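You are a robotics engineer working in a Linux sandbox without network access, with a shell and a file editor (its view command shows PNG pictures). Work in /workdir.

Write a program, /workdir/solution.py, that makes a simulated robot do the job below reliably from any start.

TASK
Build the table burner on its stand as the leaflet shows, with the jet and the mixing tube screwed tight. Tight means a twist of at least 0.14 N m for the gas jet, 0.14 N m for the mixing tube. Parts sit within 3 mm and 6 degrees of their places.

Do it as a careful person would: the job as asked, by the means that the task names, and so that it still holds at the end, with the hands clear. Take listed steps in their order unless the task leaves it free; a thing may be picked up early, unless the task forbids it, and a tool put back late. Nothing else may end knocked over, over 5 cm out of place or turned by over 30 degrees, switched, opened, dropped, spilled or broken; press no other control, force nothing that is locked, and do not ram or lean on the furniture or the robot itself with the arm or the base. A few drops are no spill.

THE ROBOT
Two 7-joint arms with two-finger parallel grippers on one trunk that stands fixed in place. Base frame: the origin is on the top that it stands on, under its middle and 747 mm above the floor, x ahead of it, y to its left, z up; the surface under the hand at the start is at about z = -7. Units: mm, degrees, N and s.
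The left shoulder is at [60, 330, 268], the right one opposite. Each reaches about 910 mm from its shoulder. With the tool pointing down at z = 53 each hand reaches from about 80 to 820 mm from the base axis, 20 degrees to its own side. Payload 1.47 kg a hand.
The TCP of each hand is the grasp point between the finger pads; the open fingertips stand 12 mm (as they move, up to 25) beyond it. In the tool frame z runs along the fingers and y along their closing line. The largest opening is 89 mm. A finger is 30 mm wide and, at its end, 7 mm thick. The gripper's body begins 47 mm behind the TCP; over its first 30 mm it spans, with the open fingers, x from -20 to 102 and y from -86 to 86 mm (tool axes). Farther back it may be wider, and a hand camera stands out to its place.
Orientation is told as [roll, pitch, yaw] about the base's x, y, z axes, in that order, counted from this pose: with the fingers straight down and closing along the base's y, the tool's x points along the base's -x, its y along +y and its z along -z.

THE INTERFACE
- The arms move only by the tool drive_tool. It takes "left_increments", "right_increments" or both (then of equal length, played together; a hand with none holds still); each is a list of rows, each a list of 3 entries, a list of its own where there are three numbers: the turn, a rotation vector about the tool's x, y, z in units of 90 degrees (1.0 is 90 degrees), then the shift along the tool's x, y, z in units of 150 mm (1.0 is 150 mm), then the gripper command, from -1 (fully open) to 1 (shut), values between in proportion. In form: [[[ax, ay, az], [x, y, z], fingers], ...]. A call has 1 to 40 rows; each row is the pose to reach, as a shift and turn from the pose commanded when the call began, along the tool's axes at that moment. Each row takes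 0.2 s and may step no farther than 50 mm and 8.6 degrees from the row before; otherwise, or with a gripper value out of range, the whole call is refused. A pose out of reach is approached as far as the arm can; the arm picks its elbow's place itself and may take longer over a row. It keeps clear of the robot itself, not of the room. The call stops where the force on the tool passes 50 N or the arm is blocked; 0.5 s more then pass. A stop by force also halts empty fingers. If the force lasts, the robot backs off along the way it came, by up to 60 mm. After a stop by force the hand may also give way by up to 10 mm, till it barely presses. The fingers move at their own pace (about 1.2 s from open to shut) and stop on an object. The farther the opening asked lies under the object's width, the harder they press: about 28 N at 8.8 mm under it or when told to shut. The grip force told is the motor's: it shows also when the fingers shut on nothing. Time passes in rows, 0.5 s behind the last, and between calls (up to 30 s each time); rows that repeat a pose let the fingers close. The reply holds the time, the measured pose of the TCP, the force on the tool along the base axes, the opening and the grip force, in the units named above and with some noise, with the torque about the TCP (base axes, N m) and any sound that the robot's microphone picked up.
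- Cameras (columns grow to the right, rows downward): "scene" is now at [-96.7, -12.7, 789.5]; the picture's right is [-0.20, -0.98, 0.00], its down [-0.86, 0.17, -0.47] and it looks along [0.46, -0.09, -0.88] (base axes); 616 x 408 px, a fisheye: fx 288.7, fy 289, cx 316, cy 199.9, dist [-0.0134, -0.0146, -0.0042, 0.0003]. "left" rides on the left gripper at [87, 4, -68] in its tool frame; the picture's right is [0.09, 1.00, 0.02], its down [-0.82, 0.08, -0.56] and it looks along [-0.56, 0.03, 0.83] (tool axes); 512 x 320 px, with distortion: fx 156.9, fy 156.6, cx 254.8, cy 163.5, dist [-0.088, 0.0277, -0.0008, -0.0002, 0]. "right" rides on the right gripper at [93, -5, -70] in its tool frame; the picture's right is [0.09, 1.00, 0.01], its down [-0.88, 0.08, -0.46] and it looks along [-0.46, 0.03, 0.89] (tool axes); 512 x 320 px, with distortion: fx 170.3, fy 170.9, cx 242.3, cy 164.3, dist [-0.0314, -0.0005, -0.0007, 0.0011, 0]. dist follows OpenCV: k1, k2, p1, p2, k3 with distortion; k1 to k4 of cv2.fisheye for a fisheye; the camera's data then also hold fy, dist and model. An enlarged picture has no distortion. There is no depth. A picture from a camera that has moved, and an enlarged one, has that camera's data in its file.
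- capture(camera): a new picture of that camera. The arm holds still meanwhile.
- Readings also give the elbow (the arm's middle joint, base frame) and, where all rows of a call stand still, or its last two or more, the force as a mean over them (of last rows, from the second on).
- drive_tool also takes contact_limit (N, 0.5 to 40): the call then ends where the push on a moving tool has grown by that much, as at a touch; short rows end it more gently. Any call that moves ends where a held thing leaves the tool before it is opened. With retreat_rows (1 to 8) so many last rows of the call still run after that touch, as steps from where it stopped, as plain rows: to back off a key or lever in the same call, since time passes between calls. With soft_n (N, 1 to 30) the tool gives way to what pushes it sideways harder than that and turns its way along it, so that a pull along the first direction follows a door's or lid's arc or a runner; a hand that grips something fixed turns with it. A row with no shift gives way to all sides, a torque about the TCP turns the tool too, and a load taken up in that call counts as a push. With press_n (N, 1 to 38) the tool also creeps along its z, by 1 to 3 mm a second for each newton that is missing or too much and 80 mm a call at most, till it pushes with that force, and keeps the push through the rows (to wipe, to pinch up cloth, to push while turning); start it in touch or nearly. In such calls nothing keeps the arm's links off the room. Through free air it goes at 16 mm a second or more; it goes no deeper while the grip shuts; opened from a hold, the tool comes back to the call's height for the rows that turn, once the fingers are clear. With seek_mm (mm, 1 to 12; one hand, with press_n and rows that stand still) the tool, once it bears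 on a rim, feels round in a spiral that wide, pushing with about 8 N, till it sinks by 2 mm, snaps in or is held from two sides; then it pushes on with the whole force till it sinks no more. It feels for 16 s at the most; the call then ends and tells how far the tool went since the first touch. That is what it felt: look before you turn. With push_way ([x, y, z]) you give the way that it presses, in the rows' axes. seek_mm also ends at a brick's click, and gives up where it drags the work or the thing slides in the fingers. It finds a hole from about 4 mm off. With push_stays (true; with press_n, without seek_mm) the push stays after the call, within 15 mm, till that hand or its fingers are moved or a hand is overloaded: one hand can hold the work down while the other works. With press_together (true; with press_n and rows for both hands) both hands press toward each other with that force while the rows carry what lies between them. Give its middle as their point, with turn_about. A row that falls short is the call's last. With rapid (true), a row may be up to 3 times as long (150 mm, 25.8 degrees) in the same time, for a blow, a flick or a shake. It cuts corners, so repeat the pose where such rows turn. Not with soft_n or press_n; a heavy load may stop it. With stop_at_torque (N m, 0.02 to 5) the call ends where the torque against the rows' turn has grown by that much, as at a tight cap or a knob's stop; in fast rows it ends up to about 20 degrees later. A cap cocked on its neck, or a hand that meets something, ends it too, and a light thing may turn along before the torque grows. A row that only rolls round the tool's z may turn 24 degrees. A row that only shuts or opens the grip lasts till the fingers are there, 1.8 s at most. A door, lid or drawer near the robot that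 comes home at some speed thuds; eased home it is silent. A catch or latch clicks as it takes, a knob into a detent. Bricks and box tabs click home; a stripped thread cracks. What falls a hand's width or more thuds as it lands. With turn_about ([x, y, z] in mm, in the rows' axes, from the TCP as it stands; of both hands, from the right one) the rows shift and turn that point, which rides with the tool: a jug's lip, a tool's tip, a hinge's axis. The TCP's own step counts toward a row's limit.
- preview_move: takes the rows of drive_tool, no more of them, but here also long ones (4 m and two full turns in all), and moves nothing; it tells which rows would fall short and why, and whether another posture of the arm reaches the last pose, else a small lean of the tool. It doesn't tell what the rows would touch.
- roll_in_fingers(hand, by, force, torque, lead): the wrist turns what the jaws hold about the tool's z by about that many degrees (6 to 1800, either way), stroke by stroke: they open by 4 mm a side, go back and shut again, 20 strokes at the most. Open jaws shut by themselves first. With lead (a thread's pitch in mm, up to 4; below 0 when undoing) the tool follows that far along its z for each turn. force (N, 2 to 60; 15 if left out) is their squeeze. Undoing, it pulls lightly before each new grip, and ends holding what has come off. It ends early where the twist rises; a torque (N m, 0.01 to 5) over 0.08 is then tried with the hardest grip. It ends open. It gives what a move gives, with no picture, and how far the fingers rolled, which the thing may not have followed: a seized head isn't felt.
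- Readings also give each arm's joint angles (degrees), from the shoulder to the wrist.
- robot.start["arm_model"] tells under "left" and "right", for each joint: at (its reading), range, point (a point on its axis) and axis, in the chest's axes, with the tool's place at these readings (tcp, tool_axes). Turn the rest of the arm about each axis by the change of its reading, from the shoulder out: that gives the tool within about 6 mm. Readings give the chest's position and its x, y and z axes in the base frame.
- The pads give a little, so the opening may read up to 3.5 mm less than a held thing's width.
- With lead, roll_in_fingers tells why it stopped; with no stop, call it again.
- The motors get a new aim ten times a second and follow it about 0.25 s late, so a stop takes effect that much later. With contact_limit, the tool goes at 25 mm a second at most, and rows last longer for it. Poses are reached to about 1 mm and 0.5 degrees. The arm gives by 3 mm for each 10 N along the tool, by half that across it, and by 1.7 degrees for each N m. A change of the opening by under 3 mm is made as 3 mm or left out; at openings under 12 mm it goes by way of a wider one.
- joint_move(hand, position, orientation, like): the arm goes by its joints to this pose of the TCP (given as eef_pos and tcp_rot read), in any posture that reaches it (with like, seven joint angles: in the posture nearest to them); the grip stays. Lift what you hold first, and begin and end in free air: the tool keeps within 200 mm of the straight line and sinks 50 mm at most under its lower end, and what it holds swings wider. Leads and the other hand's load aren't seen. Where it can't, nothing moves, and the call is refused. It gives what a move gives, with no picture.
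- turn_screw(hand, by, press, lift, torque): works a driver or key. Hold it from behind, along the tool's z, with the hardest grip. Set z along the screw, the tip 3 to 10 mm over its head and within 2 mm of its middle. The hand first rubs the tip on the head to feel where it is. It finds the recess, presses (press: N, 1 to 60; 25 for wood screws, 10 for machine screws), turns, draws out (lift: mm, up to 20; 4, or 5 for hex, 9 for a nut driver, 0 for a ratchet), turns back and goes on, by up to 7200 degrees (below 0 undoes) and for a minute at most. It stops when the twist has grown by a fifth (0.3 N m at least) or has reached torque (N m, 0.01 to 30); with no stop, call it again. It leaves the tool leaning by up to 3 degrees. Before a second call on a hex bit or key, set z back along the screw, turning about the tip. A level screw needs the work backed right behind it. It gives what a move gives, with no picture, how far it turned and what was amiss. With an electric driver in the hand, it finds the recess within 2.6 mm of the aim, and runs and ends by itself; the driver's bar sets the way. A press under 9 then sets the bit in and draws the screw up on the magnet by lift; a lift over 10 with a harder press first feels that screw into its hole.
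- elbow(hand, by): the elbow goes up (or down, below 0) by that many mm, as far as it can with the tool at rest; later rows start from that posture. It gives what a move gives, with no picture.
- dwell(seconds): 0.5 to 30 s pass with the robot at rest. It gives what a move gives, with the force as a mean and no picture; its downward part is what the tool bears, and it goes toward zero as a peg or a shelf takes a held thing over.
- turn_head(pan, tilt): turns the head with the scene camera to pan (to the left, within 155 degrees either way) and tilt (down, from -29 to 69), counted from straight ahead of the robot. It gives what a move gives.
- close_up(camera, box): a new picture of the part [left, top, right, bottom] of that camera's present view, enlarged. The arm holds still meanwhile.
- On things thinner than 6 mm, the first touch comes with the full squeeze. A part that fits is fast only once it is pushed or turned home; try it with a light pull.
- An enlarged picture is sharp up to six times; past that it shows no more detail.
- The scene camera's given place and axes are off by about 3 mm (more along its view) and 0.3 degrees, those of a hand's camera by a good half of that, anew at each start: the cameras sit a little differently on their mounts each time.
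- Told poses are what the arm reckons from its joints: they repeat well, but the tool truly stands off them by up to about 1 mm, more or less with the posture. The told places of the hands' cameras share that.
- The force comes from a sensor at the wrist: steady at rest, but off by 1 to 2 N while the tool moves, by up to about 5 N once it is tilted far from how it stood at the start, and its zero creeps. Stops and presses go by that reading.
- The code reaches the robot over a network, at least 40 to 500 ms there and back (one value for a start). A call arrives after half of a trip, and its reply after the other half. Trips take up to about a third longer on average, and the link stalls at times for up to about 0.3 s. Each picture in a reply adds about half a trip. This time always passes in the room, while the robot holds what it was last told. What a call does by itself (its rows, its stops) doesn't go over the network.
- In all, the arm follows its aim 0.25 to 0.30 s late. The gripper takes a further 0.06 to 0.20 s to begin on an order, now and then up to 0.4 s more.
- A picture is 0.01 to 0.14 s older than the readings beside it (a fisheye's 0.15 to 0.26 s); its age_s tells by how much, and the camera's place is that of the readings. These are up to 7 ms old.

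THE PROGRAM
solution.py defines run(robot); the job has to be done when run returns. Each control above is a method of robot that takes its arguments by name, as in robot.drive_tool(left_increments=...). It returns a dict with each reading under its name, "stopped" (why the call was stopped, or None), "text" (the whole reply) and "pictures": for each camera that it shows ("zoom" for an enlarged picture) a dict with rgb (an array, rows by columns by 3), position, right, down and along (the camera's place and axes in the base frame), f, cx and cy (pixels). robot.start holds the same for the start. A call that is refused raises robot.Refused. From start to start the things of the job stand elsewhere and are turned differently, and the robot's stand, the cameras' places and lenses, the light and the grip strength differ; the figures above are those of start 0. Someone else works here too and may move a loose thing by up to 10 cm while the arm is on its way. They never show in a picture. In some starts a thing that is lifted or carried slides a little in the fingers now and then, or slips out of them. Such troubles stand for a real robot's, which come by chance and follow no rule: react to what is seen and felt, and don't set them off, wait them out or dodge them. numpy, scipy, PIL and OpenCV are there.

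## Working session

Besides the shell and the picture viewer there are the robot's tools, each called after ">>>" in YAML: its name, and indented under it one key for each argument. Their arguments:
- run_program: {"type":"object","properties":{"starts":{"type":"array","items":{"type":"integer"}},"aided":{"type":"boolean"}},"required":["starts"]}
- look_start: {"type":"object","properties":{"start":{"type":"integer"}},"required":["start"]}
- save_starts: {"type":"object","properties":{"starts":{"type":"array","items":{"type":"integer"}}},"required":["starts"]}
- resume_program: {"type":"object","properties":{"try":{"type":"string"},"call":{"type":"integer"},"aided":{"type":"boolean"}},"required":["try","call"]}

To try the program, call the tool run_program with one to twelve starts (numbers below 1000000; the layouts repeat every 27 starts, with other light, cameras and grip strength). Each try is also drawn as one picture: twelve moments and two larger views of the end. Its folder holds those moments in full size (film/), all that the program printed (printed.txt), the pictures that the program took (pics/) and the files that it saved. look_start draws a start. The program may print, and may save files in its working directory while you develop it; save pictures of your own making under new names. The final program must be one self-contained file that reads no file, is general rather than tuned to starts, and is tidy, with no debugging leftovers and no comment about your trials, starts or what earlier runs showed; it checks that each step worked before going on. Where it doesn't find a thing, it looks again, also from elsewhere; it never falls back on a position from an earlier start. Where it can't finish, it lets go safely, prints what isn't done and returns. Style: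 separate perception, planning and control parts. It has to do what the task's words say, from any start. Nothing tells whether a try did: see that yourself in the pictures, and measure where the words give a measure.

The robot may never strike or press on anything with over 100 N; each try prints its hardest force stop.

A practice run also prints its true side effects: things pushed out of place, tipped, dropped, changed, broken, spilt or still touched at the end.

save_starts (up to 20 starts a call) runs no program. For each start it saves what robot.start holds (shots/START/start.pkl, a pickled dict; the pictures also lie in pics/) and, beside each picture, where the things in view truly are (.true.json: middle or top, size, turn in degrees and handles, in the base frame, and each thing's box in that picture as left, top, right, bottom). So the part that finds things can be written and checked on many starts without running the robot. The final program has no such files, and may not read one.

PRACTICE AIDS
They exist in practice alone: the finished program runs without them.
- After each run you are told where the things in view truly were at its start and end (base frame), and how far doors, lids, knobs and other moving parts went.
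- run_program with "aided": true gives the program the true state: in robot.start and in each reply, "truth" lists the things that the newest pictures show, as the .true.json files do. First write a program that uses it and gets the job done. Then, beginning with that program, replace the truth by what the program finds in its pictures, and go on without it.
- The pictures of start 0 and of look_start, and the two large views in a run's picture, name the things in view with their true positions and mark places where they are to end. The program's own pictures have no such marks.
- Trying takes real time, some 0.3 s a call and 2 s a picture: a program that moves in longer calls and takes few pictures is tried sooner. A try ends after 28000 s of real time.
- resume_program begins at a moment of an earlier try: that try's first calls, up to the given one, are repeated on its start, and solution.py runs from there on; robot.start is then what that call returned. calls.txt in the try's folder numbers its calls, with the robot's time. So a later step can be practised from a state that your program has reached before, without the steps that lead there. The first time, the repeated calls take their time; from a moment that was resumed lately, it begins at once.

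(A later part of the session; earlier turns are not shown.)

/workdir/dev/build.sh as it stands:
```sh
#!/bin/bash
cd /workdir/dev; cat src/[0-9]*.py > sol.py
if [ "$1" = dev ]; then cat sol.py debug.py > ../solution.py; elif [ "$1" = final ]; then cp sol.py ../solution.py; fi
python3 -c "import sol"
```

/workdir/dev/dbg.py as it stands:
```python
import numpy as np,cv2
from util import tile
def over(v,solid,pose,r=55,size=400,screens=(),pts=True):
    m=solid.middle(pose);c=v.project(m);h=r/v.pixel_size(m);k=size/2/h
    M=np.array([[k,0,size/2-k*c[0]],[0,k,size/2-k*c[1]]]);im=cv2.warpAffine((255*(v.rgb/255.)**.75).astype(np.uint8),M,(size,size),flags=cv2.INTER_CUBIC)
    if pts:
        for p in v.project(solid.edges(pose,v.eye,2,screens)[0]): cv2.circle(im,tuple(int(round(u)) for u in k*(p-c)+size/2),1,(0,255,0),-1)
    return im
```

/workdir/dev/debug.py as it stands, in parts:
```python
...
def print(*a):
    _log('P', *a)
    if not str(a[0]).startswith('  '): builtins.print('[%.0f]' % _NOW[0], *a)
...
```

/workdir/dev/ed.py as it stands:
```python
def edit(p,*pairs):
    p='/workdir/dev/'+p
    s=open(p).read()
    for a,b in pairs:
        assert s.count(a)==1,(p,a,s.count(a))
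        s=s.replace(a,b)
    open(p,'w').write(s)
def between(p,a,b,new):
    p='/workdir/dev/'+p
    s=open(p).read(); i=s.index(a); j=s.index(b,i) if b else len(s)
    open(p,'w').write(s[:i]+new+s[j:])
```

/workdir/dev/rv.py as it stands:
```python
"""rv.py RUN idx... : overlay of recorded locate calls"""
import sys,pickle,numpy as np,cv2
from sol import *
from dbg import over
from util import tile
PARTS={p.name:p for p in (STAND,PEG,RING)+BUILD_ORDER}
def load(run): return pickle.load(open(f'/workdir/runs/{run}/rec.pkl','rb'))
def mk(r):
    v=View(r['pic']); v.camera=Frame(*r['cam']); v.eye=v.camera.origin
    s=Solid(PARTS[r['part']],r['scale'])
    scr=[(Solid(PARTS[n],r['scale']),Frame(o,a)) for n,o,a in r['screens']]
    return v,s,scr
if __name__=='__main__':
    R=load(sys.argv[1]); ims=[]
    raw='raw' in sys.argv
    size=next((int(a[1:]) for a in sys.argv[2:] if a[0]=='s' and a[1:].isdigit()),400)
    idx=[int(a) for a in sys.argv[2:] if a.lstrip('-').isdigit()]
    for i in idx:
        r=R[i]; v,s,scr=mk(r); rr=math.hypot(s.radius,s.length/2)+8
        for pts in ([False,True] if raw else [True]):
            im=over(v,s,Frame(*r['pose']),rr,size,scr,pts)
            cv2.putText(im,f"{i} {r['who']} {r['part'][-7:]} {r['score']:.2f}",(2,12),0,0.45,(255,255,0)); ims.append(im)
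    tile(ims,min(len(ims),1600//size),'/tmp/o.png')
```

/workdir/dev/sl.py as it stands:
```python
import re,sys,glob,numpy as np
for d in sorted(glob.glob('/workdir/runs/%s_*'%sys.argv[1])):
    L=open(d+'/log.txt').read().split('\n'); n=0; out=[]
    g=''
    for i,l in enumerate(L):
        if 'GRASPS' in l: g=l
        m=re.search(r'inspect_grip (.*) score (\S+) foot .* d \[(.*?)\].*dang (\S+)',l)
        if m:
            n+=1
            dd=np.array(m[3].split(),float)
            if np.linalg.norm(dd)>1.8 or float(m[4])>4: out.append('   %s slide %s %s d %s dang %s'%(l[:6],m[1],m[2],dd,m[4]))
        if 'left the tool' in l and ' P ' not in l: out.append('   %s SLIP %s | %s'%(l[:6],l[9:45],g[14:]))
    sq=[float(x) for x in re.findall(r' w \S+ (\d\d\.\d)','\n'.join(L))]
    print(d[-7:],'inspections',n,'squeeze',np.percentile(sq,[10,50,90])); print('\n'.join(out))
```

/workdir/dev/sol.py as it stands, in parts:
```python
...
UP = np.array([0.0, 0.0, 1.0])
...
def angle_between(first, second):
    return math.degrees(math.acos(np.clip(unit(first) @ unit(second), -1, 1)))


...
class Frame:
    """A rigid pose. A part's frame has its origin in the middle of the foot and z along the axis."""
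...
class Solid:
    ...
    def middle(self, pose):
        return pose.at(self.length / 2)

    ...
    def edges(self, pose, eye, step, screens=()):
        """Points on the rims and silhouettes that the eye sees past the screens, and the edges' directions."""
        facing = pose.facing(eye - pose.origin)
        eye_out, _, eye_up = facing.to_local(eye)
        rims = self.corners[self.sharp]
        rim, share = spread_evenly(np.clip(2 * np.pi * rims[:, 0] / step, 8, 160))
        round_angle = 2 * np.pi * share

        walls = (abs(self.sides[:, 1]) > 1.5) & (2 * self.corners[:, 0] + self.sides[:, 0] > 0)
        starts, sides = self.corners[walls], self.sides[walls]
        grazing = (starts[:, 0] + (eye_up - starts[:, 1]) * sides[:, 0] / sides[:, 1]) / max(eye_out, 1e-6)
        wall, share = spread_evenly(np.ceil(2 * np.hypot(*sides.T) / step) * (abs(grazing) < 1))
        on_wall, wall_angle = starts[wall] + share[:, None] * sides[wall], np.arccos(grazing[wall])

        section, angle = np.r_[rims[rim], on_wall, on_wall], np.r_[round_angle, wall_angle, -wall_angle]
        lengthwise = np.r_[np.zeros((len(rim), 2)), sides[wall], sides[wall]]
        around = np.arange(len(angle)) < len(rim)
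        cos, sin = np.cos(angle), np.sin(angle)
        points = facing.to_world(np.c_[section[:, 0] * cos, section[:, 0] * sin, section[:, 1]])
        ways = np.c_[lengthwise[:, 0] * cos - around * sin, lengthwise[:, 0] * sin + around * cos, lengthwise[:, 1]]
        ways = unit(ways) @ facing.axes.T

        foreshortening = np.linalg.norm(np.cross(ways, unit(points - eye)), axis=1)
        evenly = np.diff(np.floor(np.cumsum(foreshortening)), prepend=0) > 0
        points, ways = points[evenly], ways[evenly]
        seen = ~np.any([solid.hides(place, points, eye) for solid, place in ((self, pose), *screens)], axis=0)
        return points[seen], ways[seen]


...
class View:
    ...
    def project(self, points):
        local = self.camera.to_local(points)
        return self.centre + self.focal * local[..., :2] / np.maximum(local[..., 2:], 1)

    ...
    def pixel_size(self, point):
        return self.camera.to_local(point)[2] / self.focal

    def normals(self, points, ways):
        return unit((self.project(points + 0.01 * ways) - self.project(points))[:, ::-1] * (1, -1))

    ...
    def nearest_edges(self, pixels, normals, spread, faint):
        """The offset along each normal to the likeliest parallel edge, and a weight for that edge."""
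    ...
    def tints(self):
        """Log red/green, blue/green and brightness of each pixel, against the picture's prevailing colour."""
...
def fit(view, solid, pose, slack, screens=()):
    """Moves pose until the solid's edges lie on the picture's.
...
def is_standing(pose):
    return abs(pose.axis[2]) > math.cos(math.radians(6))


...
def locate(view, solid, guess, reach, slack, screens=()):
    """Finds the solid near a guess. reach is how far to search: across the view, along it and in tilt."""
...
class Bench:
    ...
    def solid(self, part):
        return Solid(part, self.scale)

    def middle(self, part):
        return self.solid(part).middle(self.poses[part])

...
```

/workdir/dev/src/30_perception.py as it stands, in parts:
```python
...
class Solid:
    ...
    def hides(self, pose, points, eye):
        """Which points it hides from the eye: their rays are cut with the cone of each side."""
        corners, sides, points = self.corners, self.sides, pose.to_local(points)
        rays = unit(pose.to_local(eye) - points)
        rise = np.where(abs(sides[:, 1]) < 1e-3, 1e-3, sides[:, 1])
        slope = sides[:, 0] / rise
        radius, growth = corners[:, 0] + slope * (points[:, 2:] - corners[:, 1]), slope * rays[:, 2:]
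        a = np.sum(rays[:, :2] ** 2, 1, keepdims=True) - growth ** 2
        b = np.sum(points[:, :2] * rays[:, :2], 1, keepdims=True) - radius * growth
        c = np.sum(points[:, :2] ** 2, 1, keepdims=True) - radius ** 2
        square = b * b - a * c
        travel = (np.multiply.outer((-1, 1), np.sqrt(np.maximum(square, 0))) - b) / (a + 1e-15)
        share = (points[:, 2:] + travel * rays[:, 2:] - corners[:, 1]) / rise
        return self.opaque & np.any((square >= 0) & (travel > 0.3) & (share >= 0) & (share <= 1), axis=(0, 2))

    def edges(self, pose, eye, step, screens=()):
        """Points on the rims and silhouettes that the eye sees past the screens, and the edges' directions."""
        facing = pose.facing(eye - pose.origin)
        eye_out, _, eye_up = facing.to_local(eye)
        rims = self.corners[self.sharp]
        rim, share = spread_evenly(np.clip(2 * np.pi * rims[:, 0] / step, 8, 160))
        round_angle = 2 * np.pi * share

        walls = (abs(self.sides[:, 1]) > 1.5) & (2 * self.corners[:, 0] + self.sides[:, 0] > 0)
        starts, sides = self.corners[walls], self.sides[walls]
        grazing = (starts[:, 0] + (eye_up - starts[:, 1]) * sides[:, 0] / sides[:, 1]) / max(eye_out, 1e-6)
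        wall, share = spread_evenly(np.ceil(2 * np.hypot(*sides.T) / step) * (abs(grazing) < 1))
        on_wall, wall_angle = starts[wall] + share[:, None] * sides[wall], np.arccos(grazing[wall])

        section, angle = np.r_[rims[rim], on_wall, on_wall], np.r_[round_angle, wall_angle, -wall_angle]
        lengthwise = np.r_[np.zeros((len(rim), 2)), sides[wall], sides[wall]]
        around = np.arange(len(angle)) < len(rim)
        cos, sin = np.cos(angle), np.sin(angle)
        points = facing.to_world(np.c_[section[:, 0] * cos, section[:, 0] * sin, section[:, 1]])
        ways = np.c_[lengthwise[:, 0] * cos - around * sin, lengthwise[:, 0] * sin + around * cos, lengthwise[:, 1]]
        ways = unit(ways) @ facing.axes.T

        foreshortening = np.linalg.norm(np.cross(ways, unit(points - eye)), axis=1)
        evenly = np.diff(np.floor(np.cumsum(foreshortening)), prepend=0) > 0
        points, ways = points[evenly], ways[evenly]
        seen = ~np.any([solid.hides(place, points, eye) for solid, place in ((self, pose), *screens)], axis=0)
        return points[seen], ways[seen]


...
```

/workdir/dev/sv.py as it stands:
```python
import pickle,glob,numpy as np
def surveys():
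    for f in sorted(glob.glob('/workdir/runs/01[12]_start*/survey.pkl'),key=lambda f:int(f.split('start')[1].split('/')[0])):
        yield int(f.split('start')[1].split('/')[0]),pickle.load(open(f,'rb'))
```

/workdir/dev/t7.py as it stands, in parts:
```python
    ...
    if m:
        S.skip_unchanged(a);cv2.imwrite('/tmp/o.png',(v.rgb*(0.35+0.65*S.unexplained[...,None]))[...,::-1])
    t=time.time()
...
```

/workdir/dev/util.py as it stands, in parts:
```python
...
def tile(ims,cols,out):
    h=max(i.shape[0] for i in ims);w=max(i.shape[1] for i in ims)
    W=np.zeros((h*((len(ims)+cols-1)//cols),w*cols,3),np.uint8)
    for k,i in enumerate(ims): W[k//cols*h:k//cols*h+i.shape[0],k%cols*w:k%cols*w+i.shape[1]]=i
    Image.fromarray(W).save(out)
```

```bash
cd /workdir/runs/019_start76; awk '/LOC81/,0' log.txt | cut -c1-200 | head -40; grep -n "CAL\|inspect_mouth\|FIND burner\|inspect_seat" log.txt | cut -c1-160; cd /workdir/dev; python3 sl.py 019 | cut -c1-200
```

```text
[ 746]  LOC81 inspect_grip glass chimney score 0.59 foot [233.1   -7.18 161.38] d [-0.14 -0.09 -0.22] az -82 tilt 0.1 dang 0.2
[ 746]  INHAND [ 1.31 -0.63 96.62] [ -0.11   0.45 -57.3 ]
[ 746]   T glass chimney [234.0, -6.0, 222.0] tilt 0
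[ 746]  LOC82 inspect_mouth pierced gallery score 0.71 foot [234.18  -7.18 111.25] d [-2.62 -0.54 -0.14] az 175 tilt 0.7 dang 0.7
[ 748]   . drive l  [232.2, -7.4, 251.5] [0.3, -0.1, -170.0] F [0.1, 0.5, 0.9] w 52.4 17.3 
[ 748]   T glass chimney [234.0, -6.0, 215.0] tilt 0
[ 755]   . drive l {'contact_limit': 3} [233.3, -7.3, 226.0] [0.6, 0.2, -170.0] F [-0.4, 0.7, 2.0] w 52.4 16.5  stopped in row 30 (left hand): TOUCH; the commanded pose now lies on the row's line, as 
[ 755]   T clay burner head [235.0, -6.0, 153.0] tilt 0
[ 755]   T glass chimney [235.0, -6.0, 190.0] tilt 0
[ 756]   . drive l  [233.3, -7.3, 226.0] [0.6, 0.2, -170.0] F [-0.2, 0.4, 1.6] w 65.2 0.1 
[ 756]   T glass chimney [235.0, -6.0, 189.0] tilt 0
[ 759]   . drive l  [232.9, -6.5, 316.3] [0.6, 0.2, -170.0] F [-0.1, 0.4, 1.7] w 65.2 0.2 
[ 759]  LOC83 inspect_seat glass chimney score 0.62 foot [233.26  -7.82 127.19] d [-3.68 -1.04 -3.59] az 155 tilt 0.4 dang 0.4
[ 759] P Setback: the glass chimney does not sit right.
[ 764]   . joint l  [324.0, 487.5, 321.2] [-1.8, -1.5, -112.0] F [0.3, 0.3, 1.8] w 65.2 0.1 q [ 32 -48 -41 128 -28  94  69] dq 3
[ 764]  FIND burner stand [236.53  -6.58  -8.02] az -20 tilt 0.1 0.61 0.7s
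[ 764]  FIND glass chimney [321.44  -2.3   -1.9 ] az -28 tilt 0.0 0.30 8.6s
[ 776]   . joint r  [256.0, -22.6, 320.4] [0.0, 0.3, 149.9] F [0.3, -0.6, 0.3] w 44.5 0.1 q [ 54 -22   3 124   1  79  87] dq 3
[ 777]  LOC84 review_burner burner stand score 0.78 foot [233.45  -6.33  -1.89] d [-3.12  0.27 -0.14] az 158 tilt 0.1 dang 0.1
[ 777]  LOC85 inspect_seat glass chimney score 0.62 foot [233.33  -6.39 128.65] d [ 0.4  -0.1  -2.13] az -4 tilt 0.5 dang 0.5
[ 779]   . joint r  [324.3, -487.6, 321.3] [1.6, -1.3, 96.6] F [0.7, -0.4, -0.1] w 44.5 0.1 q [ 34 -50 -42 128 -30  95  86] dq 1
[ 779]  FIND burner stand [236.56  -6.61  -8.13] az -7 tilt 0.1 0.62 0.7s
[ 779] P The burner is built.
33:[  69]  CAL [233.56  -6.49  26.26] scale 1.0775 [ 2.78  0.34 -0.99] [-0.51  1.58  3.35] miss 0.89
34:[  69]  FIND burner stand [236.5   -6.56  -8.07] az 33 tilt 0.1 0.75 0.8s
70:[ 120]  LOC13 inspect_mouth burner stand score 0.60 foot [233.84  -6.25  -1.52] d [-2.59  0.3   0.23] az -7 tilt 0.2 dang 0.2
75:[ 122]  LOC15 inspect_mouth burner stand score 0.59 foot [233.71  -6.19  -1.54] d [-2.7   0.34  0.21] az -20 tilt 0.2 dang 0.2
83:[ 129]  LOC16 inspect_seat gas jet score 0.86 foot [233.88  -6.32  49.42] d [-2.64  0.27  3.76] az 132 tilt 0.2 dang 0.2
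86:[ 134]  LOC17 inspect_seat gas jet score 0.89 foot [233.95  -6.25  49.65] d [-2.57  0.33  3.99] az 149 tilt 0.2 dang 0.2
92:[ 216]  LOC18 inspect_seat gas jet score 0.83 foot [234.21  -5.62  46.98] d [-2.3   0.85  1.32] az -96 tilt 0.4 dang 0.4
208:[ 354]  LOC30 inspect_mouth gas jet score 0.78 foot [233.71  -5.7   46.08] d [-2.7   0.77  0.42] az -42 tilt 0.7 dang 0.7
215:[ 356]  LOC32 inspect_mouth gas jet score 0.79 foot [233.87  -5.68  45.89] d [-2.56  0.81  0.23] az -46 tilt 0.5 dang 0.5
222:[ 365]  LOC33 inspect_seat mixing tube score 0.78 foot [233.99  -5.85  63.34] d [-2.54  0.79  3.67] az 115 tilt 0.2 dang 0.2
227:[ 369]  LOC34 inspect_seat mixing tube score 0.79 foot [233.92  -5.93  63.5 ] d [-2.68  0.75  3.84] az 129 tilt 0.3 dang 0.3
236:[ 446]  LOC35 inspect_seat mixing tube score 0.77 foot [233.59  -6.54  59.37] d [-2.98  0.03 -0.29] az 166 tilt 0.1 dang 0.1
269:[ 474]  LOC40 inspect_mouth mixing tube score 0.75 foot [233.53  -6.47  59.43] d [-3.07  0.13 -0.23] az 156 tilt 0.2 dang 0.2
277:[ 476]  LOC42 inspect_mouth mixing tube score 0.79 foot [233.76  -6.08  59.53] d [-2.82  0.52 -0.14] az 157 tilt 0.2 dang 0.2
284:[ 491]  LOC43 inspect_seat air shutter score 0.81 foot [235.27  -5.92  72.85] d [-1.56  0.72  1.33] az 164 tilt 1.8 dang 1.8
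313:[ 522]  LOC48 inspect_mouth mixing tube score 0.77 foot [233.59  -6.83  61.42] d [-2.74 -0.24  1.76] az 10 tilt 0.3 dang 0.3
318:[ 524]  LOC50 inspect_mouth mixing tube score 0.78 foot [233.54  -6.8   60.8 ] d [-2.89 -0.28  1.13] az -26 tilt 0.1 dang 0.1
327:[ 536]  LOC51 inspect_seat pierced gallery score 0.81 foot [233.73  -7.03 110.87] d [-2.88 -0.43 -0.52] az 156 tilt 0.3 dang 0.3
363:[ 570]  LOC56 inspect_mouth pierced gallery score 0.73 foot [233.78  -7.31 110.73] d [-2.88 -0.71 -0.65] az 164 tilt 0.5 dang 0.5
368:[ 572]  LOC58 inspect_mouth pierced gallery score 0.68 foot [233.92  -6.99 110.96] d [-2.79 -0.38 -0.43] az 166 tilt 0.6 dang 0.6
376:[ 582]  LOC59 inspect_seat clay burner head score 0.80 foot [234.01  -7.23 139.55] d [-2.5  -0.63  0.15] az 105 tilt 0.2 dang 0.2
408:[ 621]  LOC64 inspect_mouth clay burner head score 0.78 foot [233.61  -7.46 139.43] d [-2.89 -0.88  0.03] az 82 tilt 0.1 dang 0.1
414:[ 622]  LOC66 inspect_mouth clay burner head score 0.84 foot [234.41  -7.31 140.8 ] d [-2.02 -0.76  1.4 ] az -3 tilt 0.3 dang 0.3
424:[ 632]  LOC67 inspect_seat tall mantle score 0.82 foot [233.9   -7.51 157.58] d [-2.62 -0.88 -0.67] az 106 tilt 0.1 dang 0.1
426:[ 634]  FIND burner stand [236.57  -6.63  -8.14] az -6 tilt 0.1 0.61 0.8s
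459:[ 676]  FIND burner stand [236.48  -6.57  -7.99] az 3 tilt 0.1 0.61 0.7s
479:[ 701]  LOC74 inspect_seat glass chimney score 0.24 foot [237.46  -5.21 138.91] d [5.85 1.24 8.11] az -19 tilt 1.5 dang 1.5
480:[ 701]  LOC75 inspect_seat tall mantle score 0.81 foot [233.82  -7.47 157.77] d [ 0.76 -0.5  -0.49] az 91 tilt 0.1 dang 0.1
482:[ 704]  FIND burner stand [236.58  -6.61  -8.14] az -4 tilt 0.1 0.62 0.6s
511:[ 743]  LOC80 inspect_mouth pierced gallery score 0.82 foot [233.8   -7.2  111.07] d [-2.96 -0.57 -0.32] az 173 tilt 0.6 dang 0.6
517:[ 746]  LOC82 inspect_mouth pierced gallery score 0.71 foot [234.18  -7.18 111.25] d [-2.62 -0.54 -0.14] az 175 tilt 0.7 dang 0.7
526:[ 759]  LOC83 inspect_seat glass chimney score 0.62 foot [233.26  -7.82 127.19] d [-3.68 -1.04 -3.59] az 155 tilt 0.4 dang 0.4
529:[ 764]  FIND burner stand [236.53  -6.58  -8.02] az -20 tilt 0.1 0.61 0.7s
533:[ 777]  LOC85 inspect_seat glass chimney score 0.62 foot [233.33  -6.39 128.65] d [ 0.4  -0.1  -2.13] az -4 tilt 0.5 dang 0.5
535:[ 779]  FIND burner stand [236.56  -6.61  -8.13] az -7 tilt 0.1 0.62 0.7s
start68 inspections 16 squeeze [16.  16.7 19.6]
   [ 624] slide tall mantle 0.62 d [ 1.78 -2.31 -1.47] dang 4.6
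   [ 678] slide glass chimney 0.61 d [ 0.34  0.01 -3.69] dang 0.5
start69 inspections 14 squeeze [15.59 16.85 18.51]
   [ 293] SLIP . drive l  [396.9, 298.7, 48.7] [47. |  mixing tube 78 11.1s left cost 12.6 w 15.9 slant 65 lean 32 camup -0.5 fit False [-34.07   0.    41.85]
   [ 712] slide tall mantle 0.67 d [-2.31 -0.19 -0.83] dang 4.8
   [ 745] SLIP . drive r  [364.6, -180.3, 220.3] [0 |  glass chimney 68 0.2s right cost 1.2 w 49.4 slant 0 lean 0 camup 0.0 fit True [ 0.    0.   92.37]
start70 inspections 18 squeeze [16.38 16.7  18.3 ]
   [ 293] slide mixing tube 0.58 d [-2.6   0.47 -4.04] dang 1.2
   [ 478] slide air shutter 0.77 d [-0.14 -0.51 -3.48] dang 0.7
   [ 518] SLIP . drive r  [305.7, 217.8, 154.6] [4. |  pierced gallery 67 0.1s right cost 1.1 w 54.6 slant 0 lean 0 camup 0.0 fit True [ 0.    0.   37.93]
   [ 679] slide tall mantle 0.66 d [-2.14 -0.36 -2.03] dang 4.7
start71 inspections 17 squeeze [22.9  27.2  27.85]
   [ 654] slide tall mantle 0.62 d [-0.18 -1.85 -0.98] dang 3.4
start72 inspections 6 squeeze [26.9 27.4 28.1]
   [ 268] SLIP . drive l  [425.9, 437.6, 72.7] [0.2 |  mixing tube 36 9.2s left cost 13.3 w 22.8 slant 111 lean 12 camup -0.2 fit False [26.86  0.   12.73]
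   [ 452] slide mixing tube 0.78 d [ 0.1  -2.17 -2.12] dang 2.6
start73 inspections 24 squeeze [16.63 21.5  22.1 ]
   [ 562] slide tall mantle 0.64 d [-0.97  0.73 -1.58] dang 1.3
   [ 606] slide tall mantle 0.66 d [0.89 1.82 1.84] dang 5.0
   [ 655] slide tall mantle 0.65 d [-1.78 -1.58 -1.26] dang 4.8
start74 inspections 16 squeeze [24.8 25.3 25.7]
   [ 272] slide mixing tube 0.58 d [ 0.11 -1.72 -1.8 ] dang 0.1
start75 inspections 17 squeeze [15.4 21.4 21.8]
   [ 570] slide clay burner head 0.62 d [ 0.23  1.31 -1.36] dang 1.1
   [ 611] slide tall mantle 0.61 d [-0.12  1.04 -1.65] dang 0.9
start76 inspections 19 squeeze [15.79 16.6  21.61]
   [ 570] slide clay burner head 0.62 d [-1.29  0.6  -1.99] dang 0.5
   [ 621] slide tall mantle 0.63 d [-2.77 -0.02 -1.21] dang 5.1
   [ 662] slide glass chimney 0.32 d [-3.31 -1.6  -5.31] dang 11.3
   [ 691] slide glass chimney 0.35 d [-1.98 -0.82 -7.61] dang 7.7
start77 inspections 16 squeeze [16.5 19.5 22. ]
   [ 302] slide mixing tube 0.65 d [-1.44  1.54 -0.  ] dang 4.2
   [ 522] SLIP . drive l  [426.2, 87.9, 136.1] [0.0 |  pierced gallery 66 0.2s left cost 0.7 w 61.3 slant 0 lean 0 camup 0.0 fit True [ 0.    0.   38.59]
   [ 610] slide clay burner head 0.76 d [ 0.85  0.36 -3.63] dang 0.6
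   [ 644] SLIP . drive r  [452.9, -378.5, 74.8] [0. |  tall mantle 26 0.1s right cost 1.5 w 31.8 slant 0 lean 0 camup 0.0 fit True [ 0.    0.   27.22]
   [ 694] slide tall mantle 0.66 d [-2.39 -0.56 -0.86] dang 4.7
start78 inspections 17 squeeze [16.3  16.7  19.28]
   [ 640] slide tall mantle 0.61 d [-2.09 -1.95 -0.95] dang 4.7
start79 inspections 17 squeeze [21.4 21.8 22.4]
   [ 593] slide clay burner head 0.64 d [ 0.64  1.15 -1.39] dang 0.5
   [ 630] slide tall mantle 0.68 d [ 1.7  -0.47 -2.2 ] dang 0.8
```

```bash
cd /workdir/dev; export OMP_NUM_THREADS=1 OPENBLAS_NUM_THREADS=1
python3 - <<'EOF'
from ed import *
edit('src/30_perception.py',
("walls = (abs(self.sides[:, 1]) > 1.5) & (2 * self.corners[:, 0] + self.sides[:, 0] > 0)","walls = self.sides[:, 1] > 1.5"))
EOF
./build.sh
cat > t9.py <<'EOF'
from rv import *
import sol
R=pickle.load(open('chim.pkl','rb'))
V=[mk(r) for r in R]
def stats(tag,sc):
    sc=np.array(sc);line=tag
    for who in ('inspect','inspect_grip','inspect_seat'):
        t=np.array([s for s,r in zip(sc,R) if r['who']==who and r['true']]);f=np.array([s for s,r in zip(sc,R) if r['who']==who and not r['true']])
        line+=' | %s T %.2f %.2f %.2f F %.2f %.2f %.2f'%(who[8:],t.min(),np.percentile(t,20),np.median(t),np.median(f),np.percentile(f,90),f.max())
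    print(line,flush=True)
if __name__=='__main__':
  stats('old',[r['score'] for r in R])
  for faint in (0.012,0.008,0.005):
    sc=[]
    for r,(v,s,scr) in zip(R,V):
        s.faint_edge=faint
        sc.append(fit(v,s,Frame(*r['pose']),r['slack'],scr).score)
    stats(str(faint),sc)
EOF
python3 t9.py
```

```text
old |  T 0.40 0.49 0.58 F 0.26 0.33 0.43 | grip T 0.44 0.54 0.59 F 0.34 0.35 0.35 | seat T 0.53 0.62 0.67 F 0.25 0.27 0.27
0.012 |  T 0.42 0.52 0.61 F 0.27 0.37 0.43 | grip T 0.45 0.55 0.60 F 0.33 0.35 0.35 | seat T 0.59 0.68 0.76 F 0.29 0.32 0.33
0.008 |  T 0.45 0.55 0.64 F 0.30 0.39 0.43 | grip T 0.48 0.57 0.62 F 0.36 0.37 0.37 | seat T 0.62 0.70 0.78 F 0.31 0.34 0.35
0.005 |  T 0.47 0.57 0.66 F 0.32 0.42 0.44 | grip T 0.50 0.58 0.64 F 0.38 0.39 0.39 | seat T 0.64 0.72 0.79 F 0.34 0.37 0.39
```

```bash
cd /workdir/dev; export OMP_NUM_THREADS=1 OPENBLAS_NUM_THREADS=1
cat > t10.py <<'EOF'
from t9 import *
order=sorted([k for k,r in enumerate(R) if r['true']],key=lambda k:R[k]['score'])
seen=set();ims=[]
for k in order:
    r=R[k];key=(r['run'],r['who'],is_standing(Frame(*r['pose'])))
    if key in seen: continue
    seen.add(key)
    v,s,scr=V[k];f=fit(v,s,Frame(*r['pose']),r['slack'],scr);pose=f.pose
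    p,w=s.edges(pose,v.eye,1.5,scr);n=v.normals(p,w);px=v.project(p);ps=v.pixel_size(s.middle(pose))
    o,wt=v.nearest_edges(px,n,max(.3/ps,.6),s.faint_edge)
    g=520/max(v.size);im=cv2.resize(np.uint8(v.rgb),None,fx=g,fy=g,interpolation=cv2.INTER_CUBIC)
    for q,a in zip(px,wt): cv2.circle(im,tuple(np.int32((q+.5)*g)),1,(255*(1-a),255*a,0),-1)
    cv2.putText(im,f"{r['run'][-2:]} {r['i']} {f.score:.2f} ps {ps:.2f} {v.size}",(2,12),0,0.45,(255,255,0))
    ims.append(np.pad(im,((0,521-im.shape[0]),(0,521-im.shape[1]),(0,0))))
    if len(ims)==6: break
tile(ims,3,'/tmp/o.png')
EOF
python3 t10.py
```

```text
(no output)
```

View /tmp/o.png

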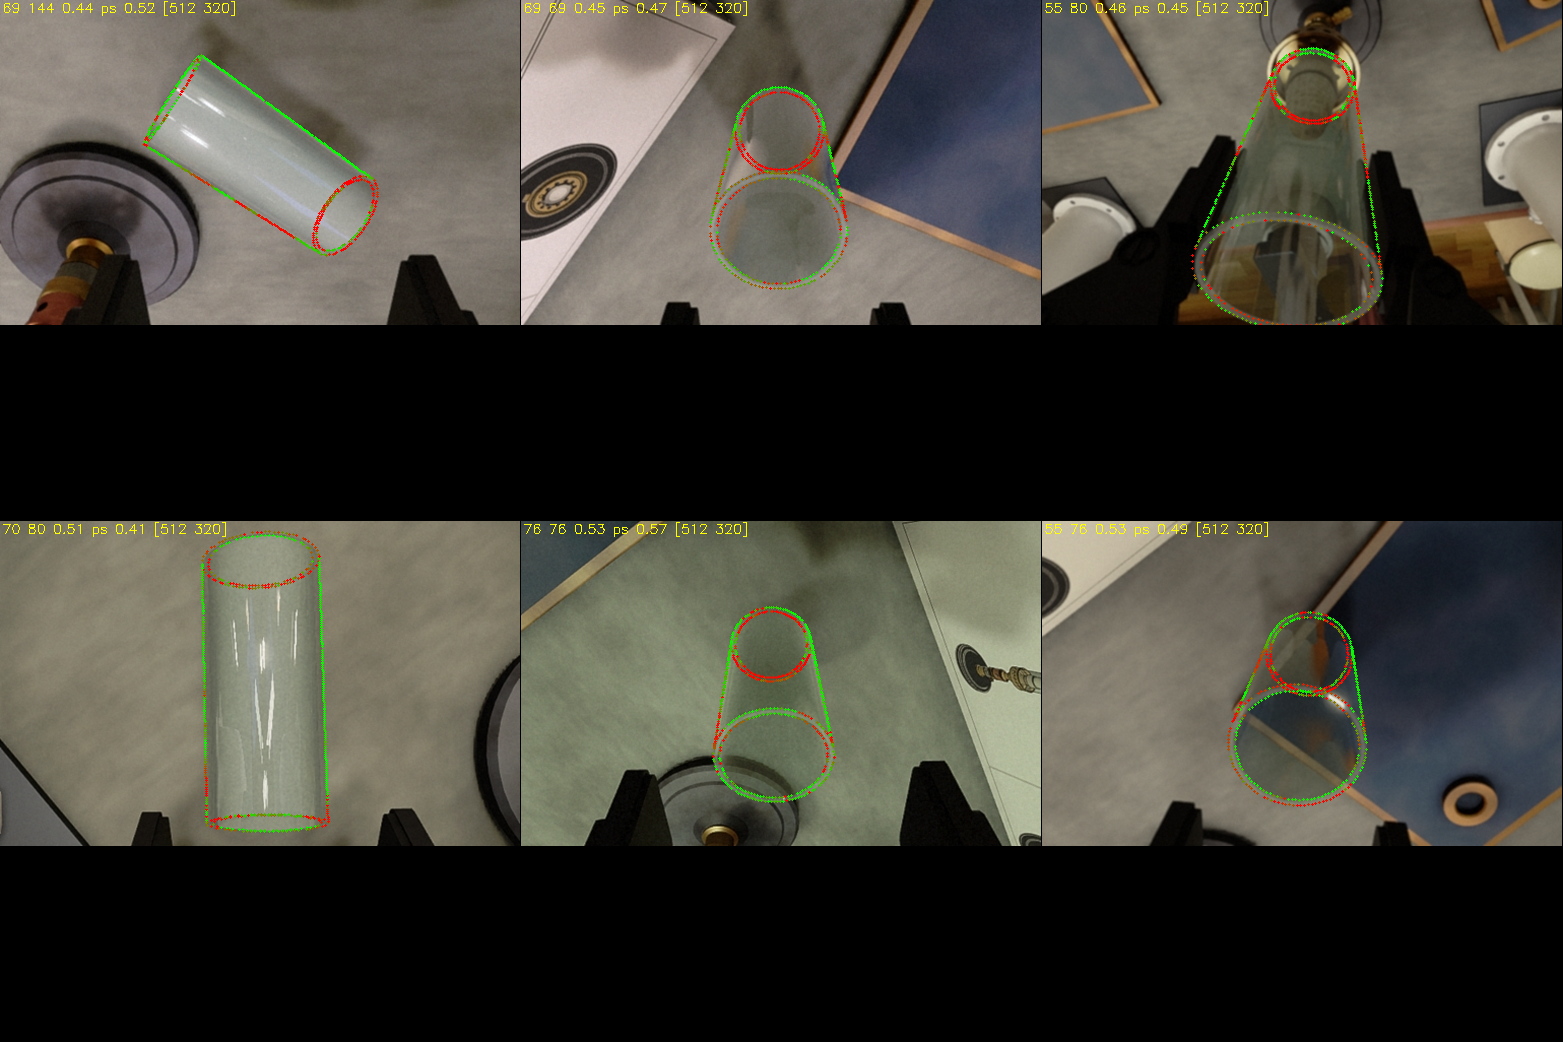

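```bash
cd /workdir/dev; export OMP_NUM_THREADS=1 OPENBLAS_NUM_THREADS=1
python3 - <<'EOF'
from ed import *
edit('src/30_perception.py',
("return self.opaque & np.any((square","return np.any((square"),
("""        seen = ~np.any([solid.hides(place, points, eye) for solid, place in ((self, pose), *screens)], axis=0)
""","""        screens = [(self, pose)] + [(solid, place) for solid, place in screens if solid.opaque]
        seen = ~np.any([solid.hides(place, points, eye) for solid, place in screens], axis=0)
"""))
EOF
./build.sh; python3 t9.py; python3 t10.py
```

```text
old |  T 0.40 0.49 0.58 F 0.26 0.33 0.43 | grip T 0.44 0.54 0.59 F 0.34 0.35 0.35 | seat T 0.53 0.62 0.67 F 0.25 0.27 0.27
0.012 |  T 0.60 0.64 0.76 F 0.32 0.46 0.53 | grip T 0.56 0.63 0.67 F 0.31 0.32 0.32 | seat T 0.59 0.68 0.76 F 0.22 0.28 0.30
0.008 |  T 0.63 0.67 0.78 F 0.33 0.48 0.54 | grip T 0.47 0.64 0.69 F 0.31 0.31 0.32 | seat T 0.62 0.71 0.78 F 0.24 0.32 0.32
0.005 |  T 0.65 0.69 0.79 F 0.35 0.49 0.57 | grip T 0.51 0.65 0.70 F 0.34 0.34 0.34 | seat T 0.64 0.73 0.79 F 0.28 0.32 0.36
```

View /tmp/o.png

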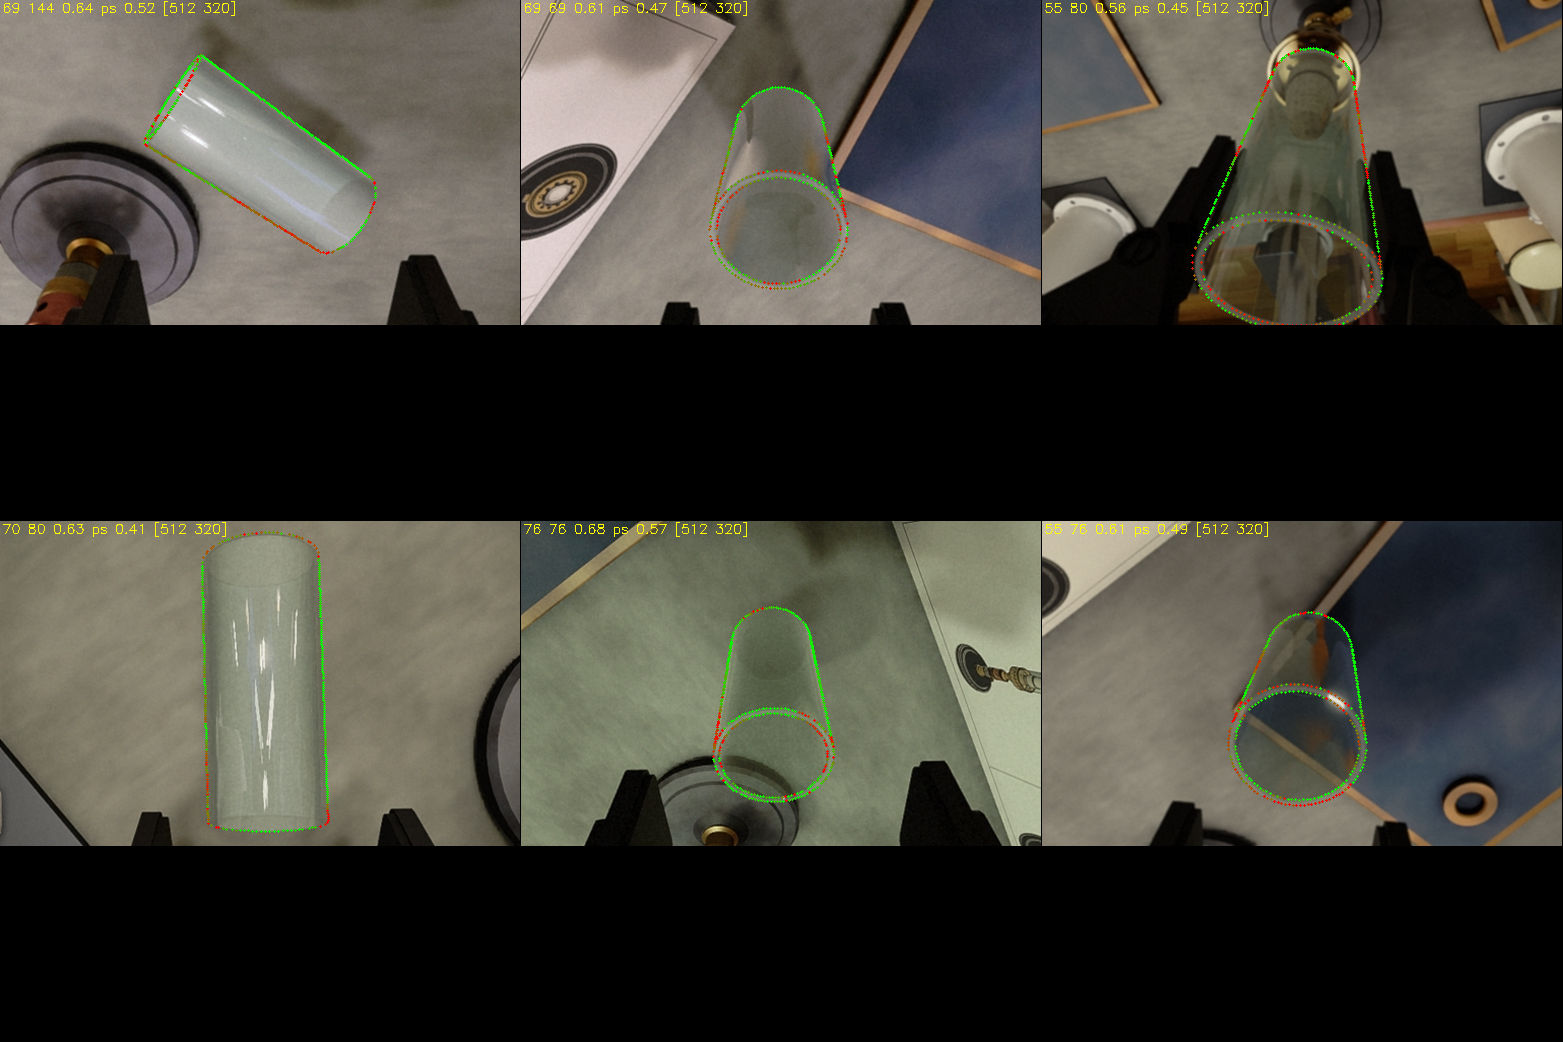

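```bash
cd /workdir/dev; export OMP_NUM_THREADS=1 OPENBLAS_NUM_THREADS=1
cat > t10.py <<'EOF'
from t9 import *
rows=[]
for r,(v,s,scr) in zip(R,V):
    if r['who']!='inspect': continue
    f=locate(v,s,Frame(*r['guess']),r['reach'],r['slack'],scr)
    p,w=s.edges(f.pose,v.eye,2);T=v.tints();m=s.middle(f.pose)
    hull=cv2.convexHull(np.int32(v.project(p)+.5));mask=np.zeros(T.shape[:2],np.uint8);cv2.fillConvexPoly(mask,hull,1)
    ring=cv2.dilate(mask,np.ones((21,21)))-mask
    i=np.median(T[mask>0],0);o=np.median(T[ring>0],0)
    rows.append((bool(r['true']),round(f.score,2),r['run'][-2:],r['i'],np.round(i,2),np.round(i-o,2),round(angle_between(f.pose.axis,UP)),round(np.linalg.norm(m-s.middle(Frame(*r['pose']))),1)))
T=sorted([x for x in rows if x[0]],key=lambda x:-x[5][0]);F=sorted([x for x in rows if not x[0]],key=lambda x:-x[1])
for x in T[:10]+F[:10]: print(*x)
print(min(x[1] for x in T),sorted(x[-1] for x in T)[-5:])
EOF
python3 t10.py; head -30 t4.py
```

```text
True 0.88 71 69 [-0.05  0.07 -0.21] [ 0.07 -0.19  0.2 ] 0 0.0
True 0.87 68 62 [-0.09  0.09 -0.14] [ 0.03 -0.19  0.2 ] 0 0.1
True 0.88 71 70 [-0.05  0.03 -0.1 ] [ 0.03 -0.16  0.18] 0 0.4
True 0.85 68 61 [-0.09  0.08 -0.12] [ 0.02 -0.19  0.2 ] 0 0.0
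True 0.85 68 63 [-0.04  0.02 -0.  ] [ 0.02 -0.2   0.24] 0 0.1
True 0.89 59 65 [-0.1   0.08 -0.19] [ 0.01 -0.17  0.11] 0 0.1
True 0.88 59 66 [-0.09  0.03 -0.03] [ 0.   -0.17  0.16] 0 0.1
True 0.84 t2 63 [-0.03  0.03 -0.11] [-0.01 -0.15  0.09] 0 0.1
True 0.84 t2 64 [-0.02  0.01  0.  ] [-0.01 -0.13 -0.01] 0 0.1
True 0.8 76 70 [-0.04 -0.01 -0.08] [-0.01 -0.11 -0.22] 0 0.1
False 0.57 69 107 [-0.13  0.32 -0.65] [-0.31  0.46 -0.33] 104 7.9
False 0.55 69 139 [-0.13  0.32 -0.64] [-0.13  0.32 -0.32] 99 8.9
False 0.54 69 75 [-0.11  0.3  -0.64] [-0.12  0.32 -0.24] 100 2.6
False 0.54 69 125 [-0.12  0.3  -0.64] [-0.12  0.32 -0.22] 99 7.9
False 0.54 69 158 [-0.12  0.34 -0.49] [-0.13  0.33 -0.31] 90 10.2
False 0.53 69 101 [-0.13  0.32 -0.65] [-0.32  0.48 -0.34] 76 12.1
False 0.53 69 130 [-0.12  0.31 -0.3 ] [-0.12  0.3  -0.52] 90 7.8
False 0.52 69 163 [-0.11  0.27 -0.01] [-0.11  0.27 -0.35] 91 1.7
False 0.49 69 81 [-0.1   0.26  0.02] [-0.11  0.27 -0.34] 91 0.9
False 0.49 69 149 [-0.1   0.27  0.01] [-0.1   0.27 -0.37] 91 2.7
0.61 [np.float64(2.8), np.float64(2.9), np.float64(2.9), np.float64(3.1), np.float64(5.8)]
from sol import *
from sv import surveys
import time,pickle
np.set_printoptions(precision=2,suppress=True,linewidth=200)
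GT=pickle.load(open('gt.pkl','rb'))
res={}
for n,s in surveys():
    v=View(stitch(s['z4']));T={t['name']:t for t in s['truth']}
    b=Bench();b.scale=T['glass chimney']['size'][2]/110;b.table=T['burner stand']['foot_top_z'][0]
    S=Survey(v,b);b.leaflet=S.leaflet();b.boards=S.boards()
    spots=S.spots[b.leaflet.outside_by(S.spots)>0] if b.leaflet else S.spots
    if not b.leaflet: print('no leaflet',n)
    for part in (STAND,)+BUILD_ORDER:
        solid=b.solid(part)
        window = (round(2.4 * solid.radius / S.pixel) | 1,) * 2
        ev = cv2.blur(v.ridges * likeness(S.tints, part) if part.tint else np.float32(v.ridges > 0.2), window)
        o,a=GT[n,part.name];m=o+a*solid.length/2;m[2]=b.ground(m)+min(solid.radius,solid.length/2)
        e=ev[v.index(m)];al=ev[v.index(spots+UP*min(solid.radius,solid.length/2))]
        res.setdefault(part.name,[]).append([e,(al>e).sum(),(al>0.04).sum(),(al>0.1).sum(),len(al)])
for k,r in res.items():
    r=np.array(r);print(k,r.min(0),np.median(r,0),r.max(0))
```

```bash
cd /workdir/dev; export OMP_NUM_THREADS=1 OPENBLAS_NUM_THREADS=1
python3 - <<'EOF'
import glob,pickle,numpy as np
out=[]
for f in sorted(glob.glob('/workdir/runs/01[789]_start*/rec.pkl')):
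    run=f.split('/')[-2]
    for i,r in enumerate(pickle.load(open(f,'rb'))):
        if r['part']=='tall mantle':
            r['run']=run;r['i']=i;out.append(r)
pickle.dump(out,open('mant.pkl','wb'))
EOF
cat > t11.py <<'EOF'
from rv import *
R=pickle.load(open('mant.pkl','rb'))
def draw(r,pose,size=390,rr=30):
    v,s,scr=mk(r)
    p,w=s.edges(pose,v.eye,1.0,scr);n=v.normals(p,w);px=v.project(p);ps=v.pixel_size(s.middle(pose))
    o,wt=v.nearest_edges(px,n,max(.3/ps,.6),s.faint_edge)
    c=v.project(s.middle(pose));g=size/(2*rr/ps)
    im=cv2.warpAffine(np.uint8(v.rgb),np.c_[g*np.eye(2),size/2-g*c],(size,size),flags=cv2.INTER_CUBIC)
    for q,a in zip(px,wt): cv2.circle(im,tuple(np.int32((q-c)*g+size/2+.5)),1,(255*(1-a),255*a,0),-1)
    cv2.putText(im,f"{r['run'][-2:]} {r['i']} {wt.mean():.2f} d{angle_between(pose.axis,r['guess'][1][:,2]):.1f}",(2,12),0,0.45,(255,255,0))
    return im
if __name__=='__main__':
  ims=[]
  for r in R:
    if r['who']=='inspect_grip' and angle_between(r['pose'][1][:,2],r['guess'][1][:,2])>4 and r['run'][-2:] in('68','73','76'):
        ims+=[draw(r,Frame(*r['guess'])),draw(r,Frame(*r['pose']))]
  for r in R:
    if r['who'] in('inspect','inspect_seat') and r['run'][-2:] in('73','77') and len(ims)<12 and r['i']%3==0: ims.append(draw(r,Frame(*r['pose'])))
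  tile(ims[:12],4,'/tmp/o.png')
EOF
python3 t11.py
```

```text
(no output)
```

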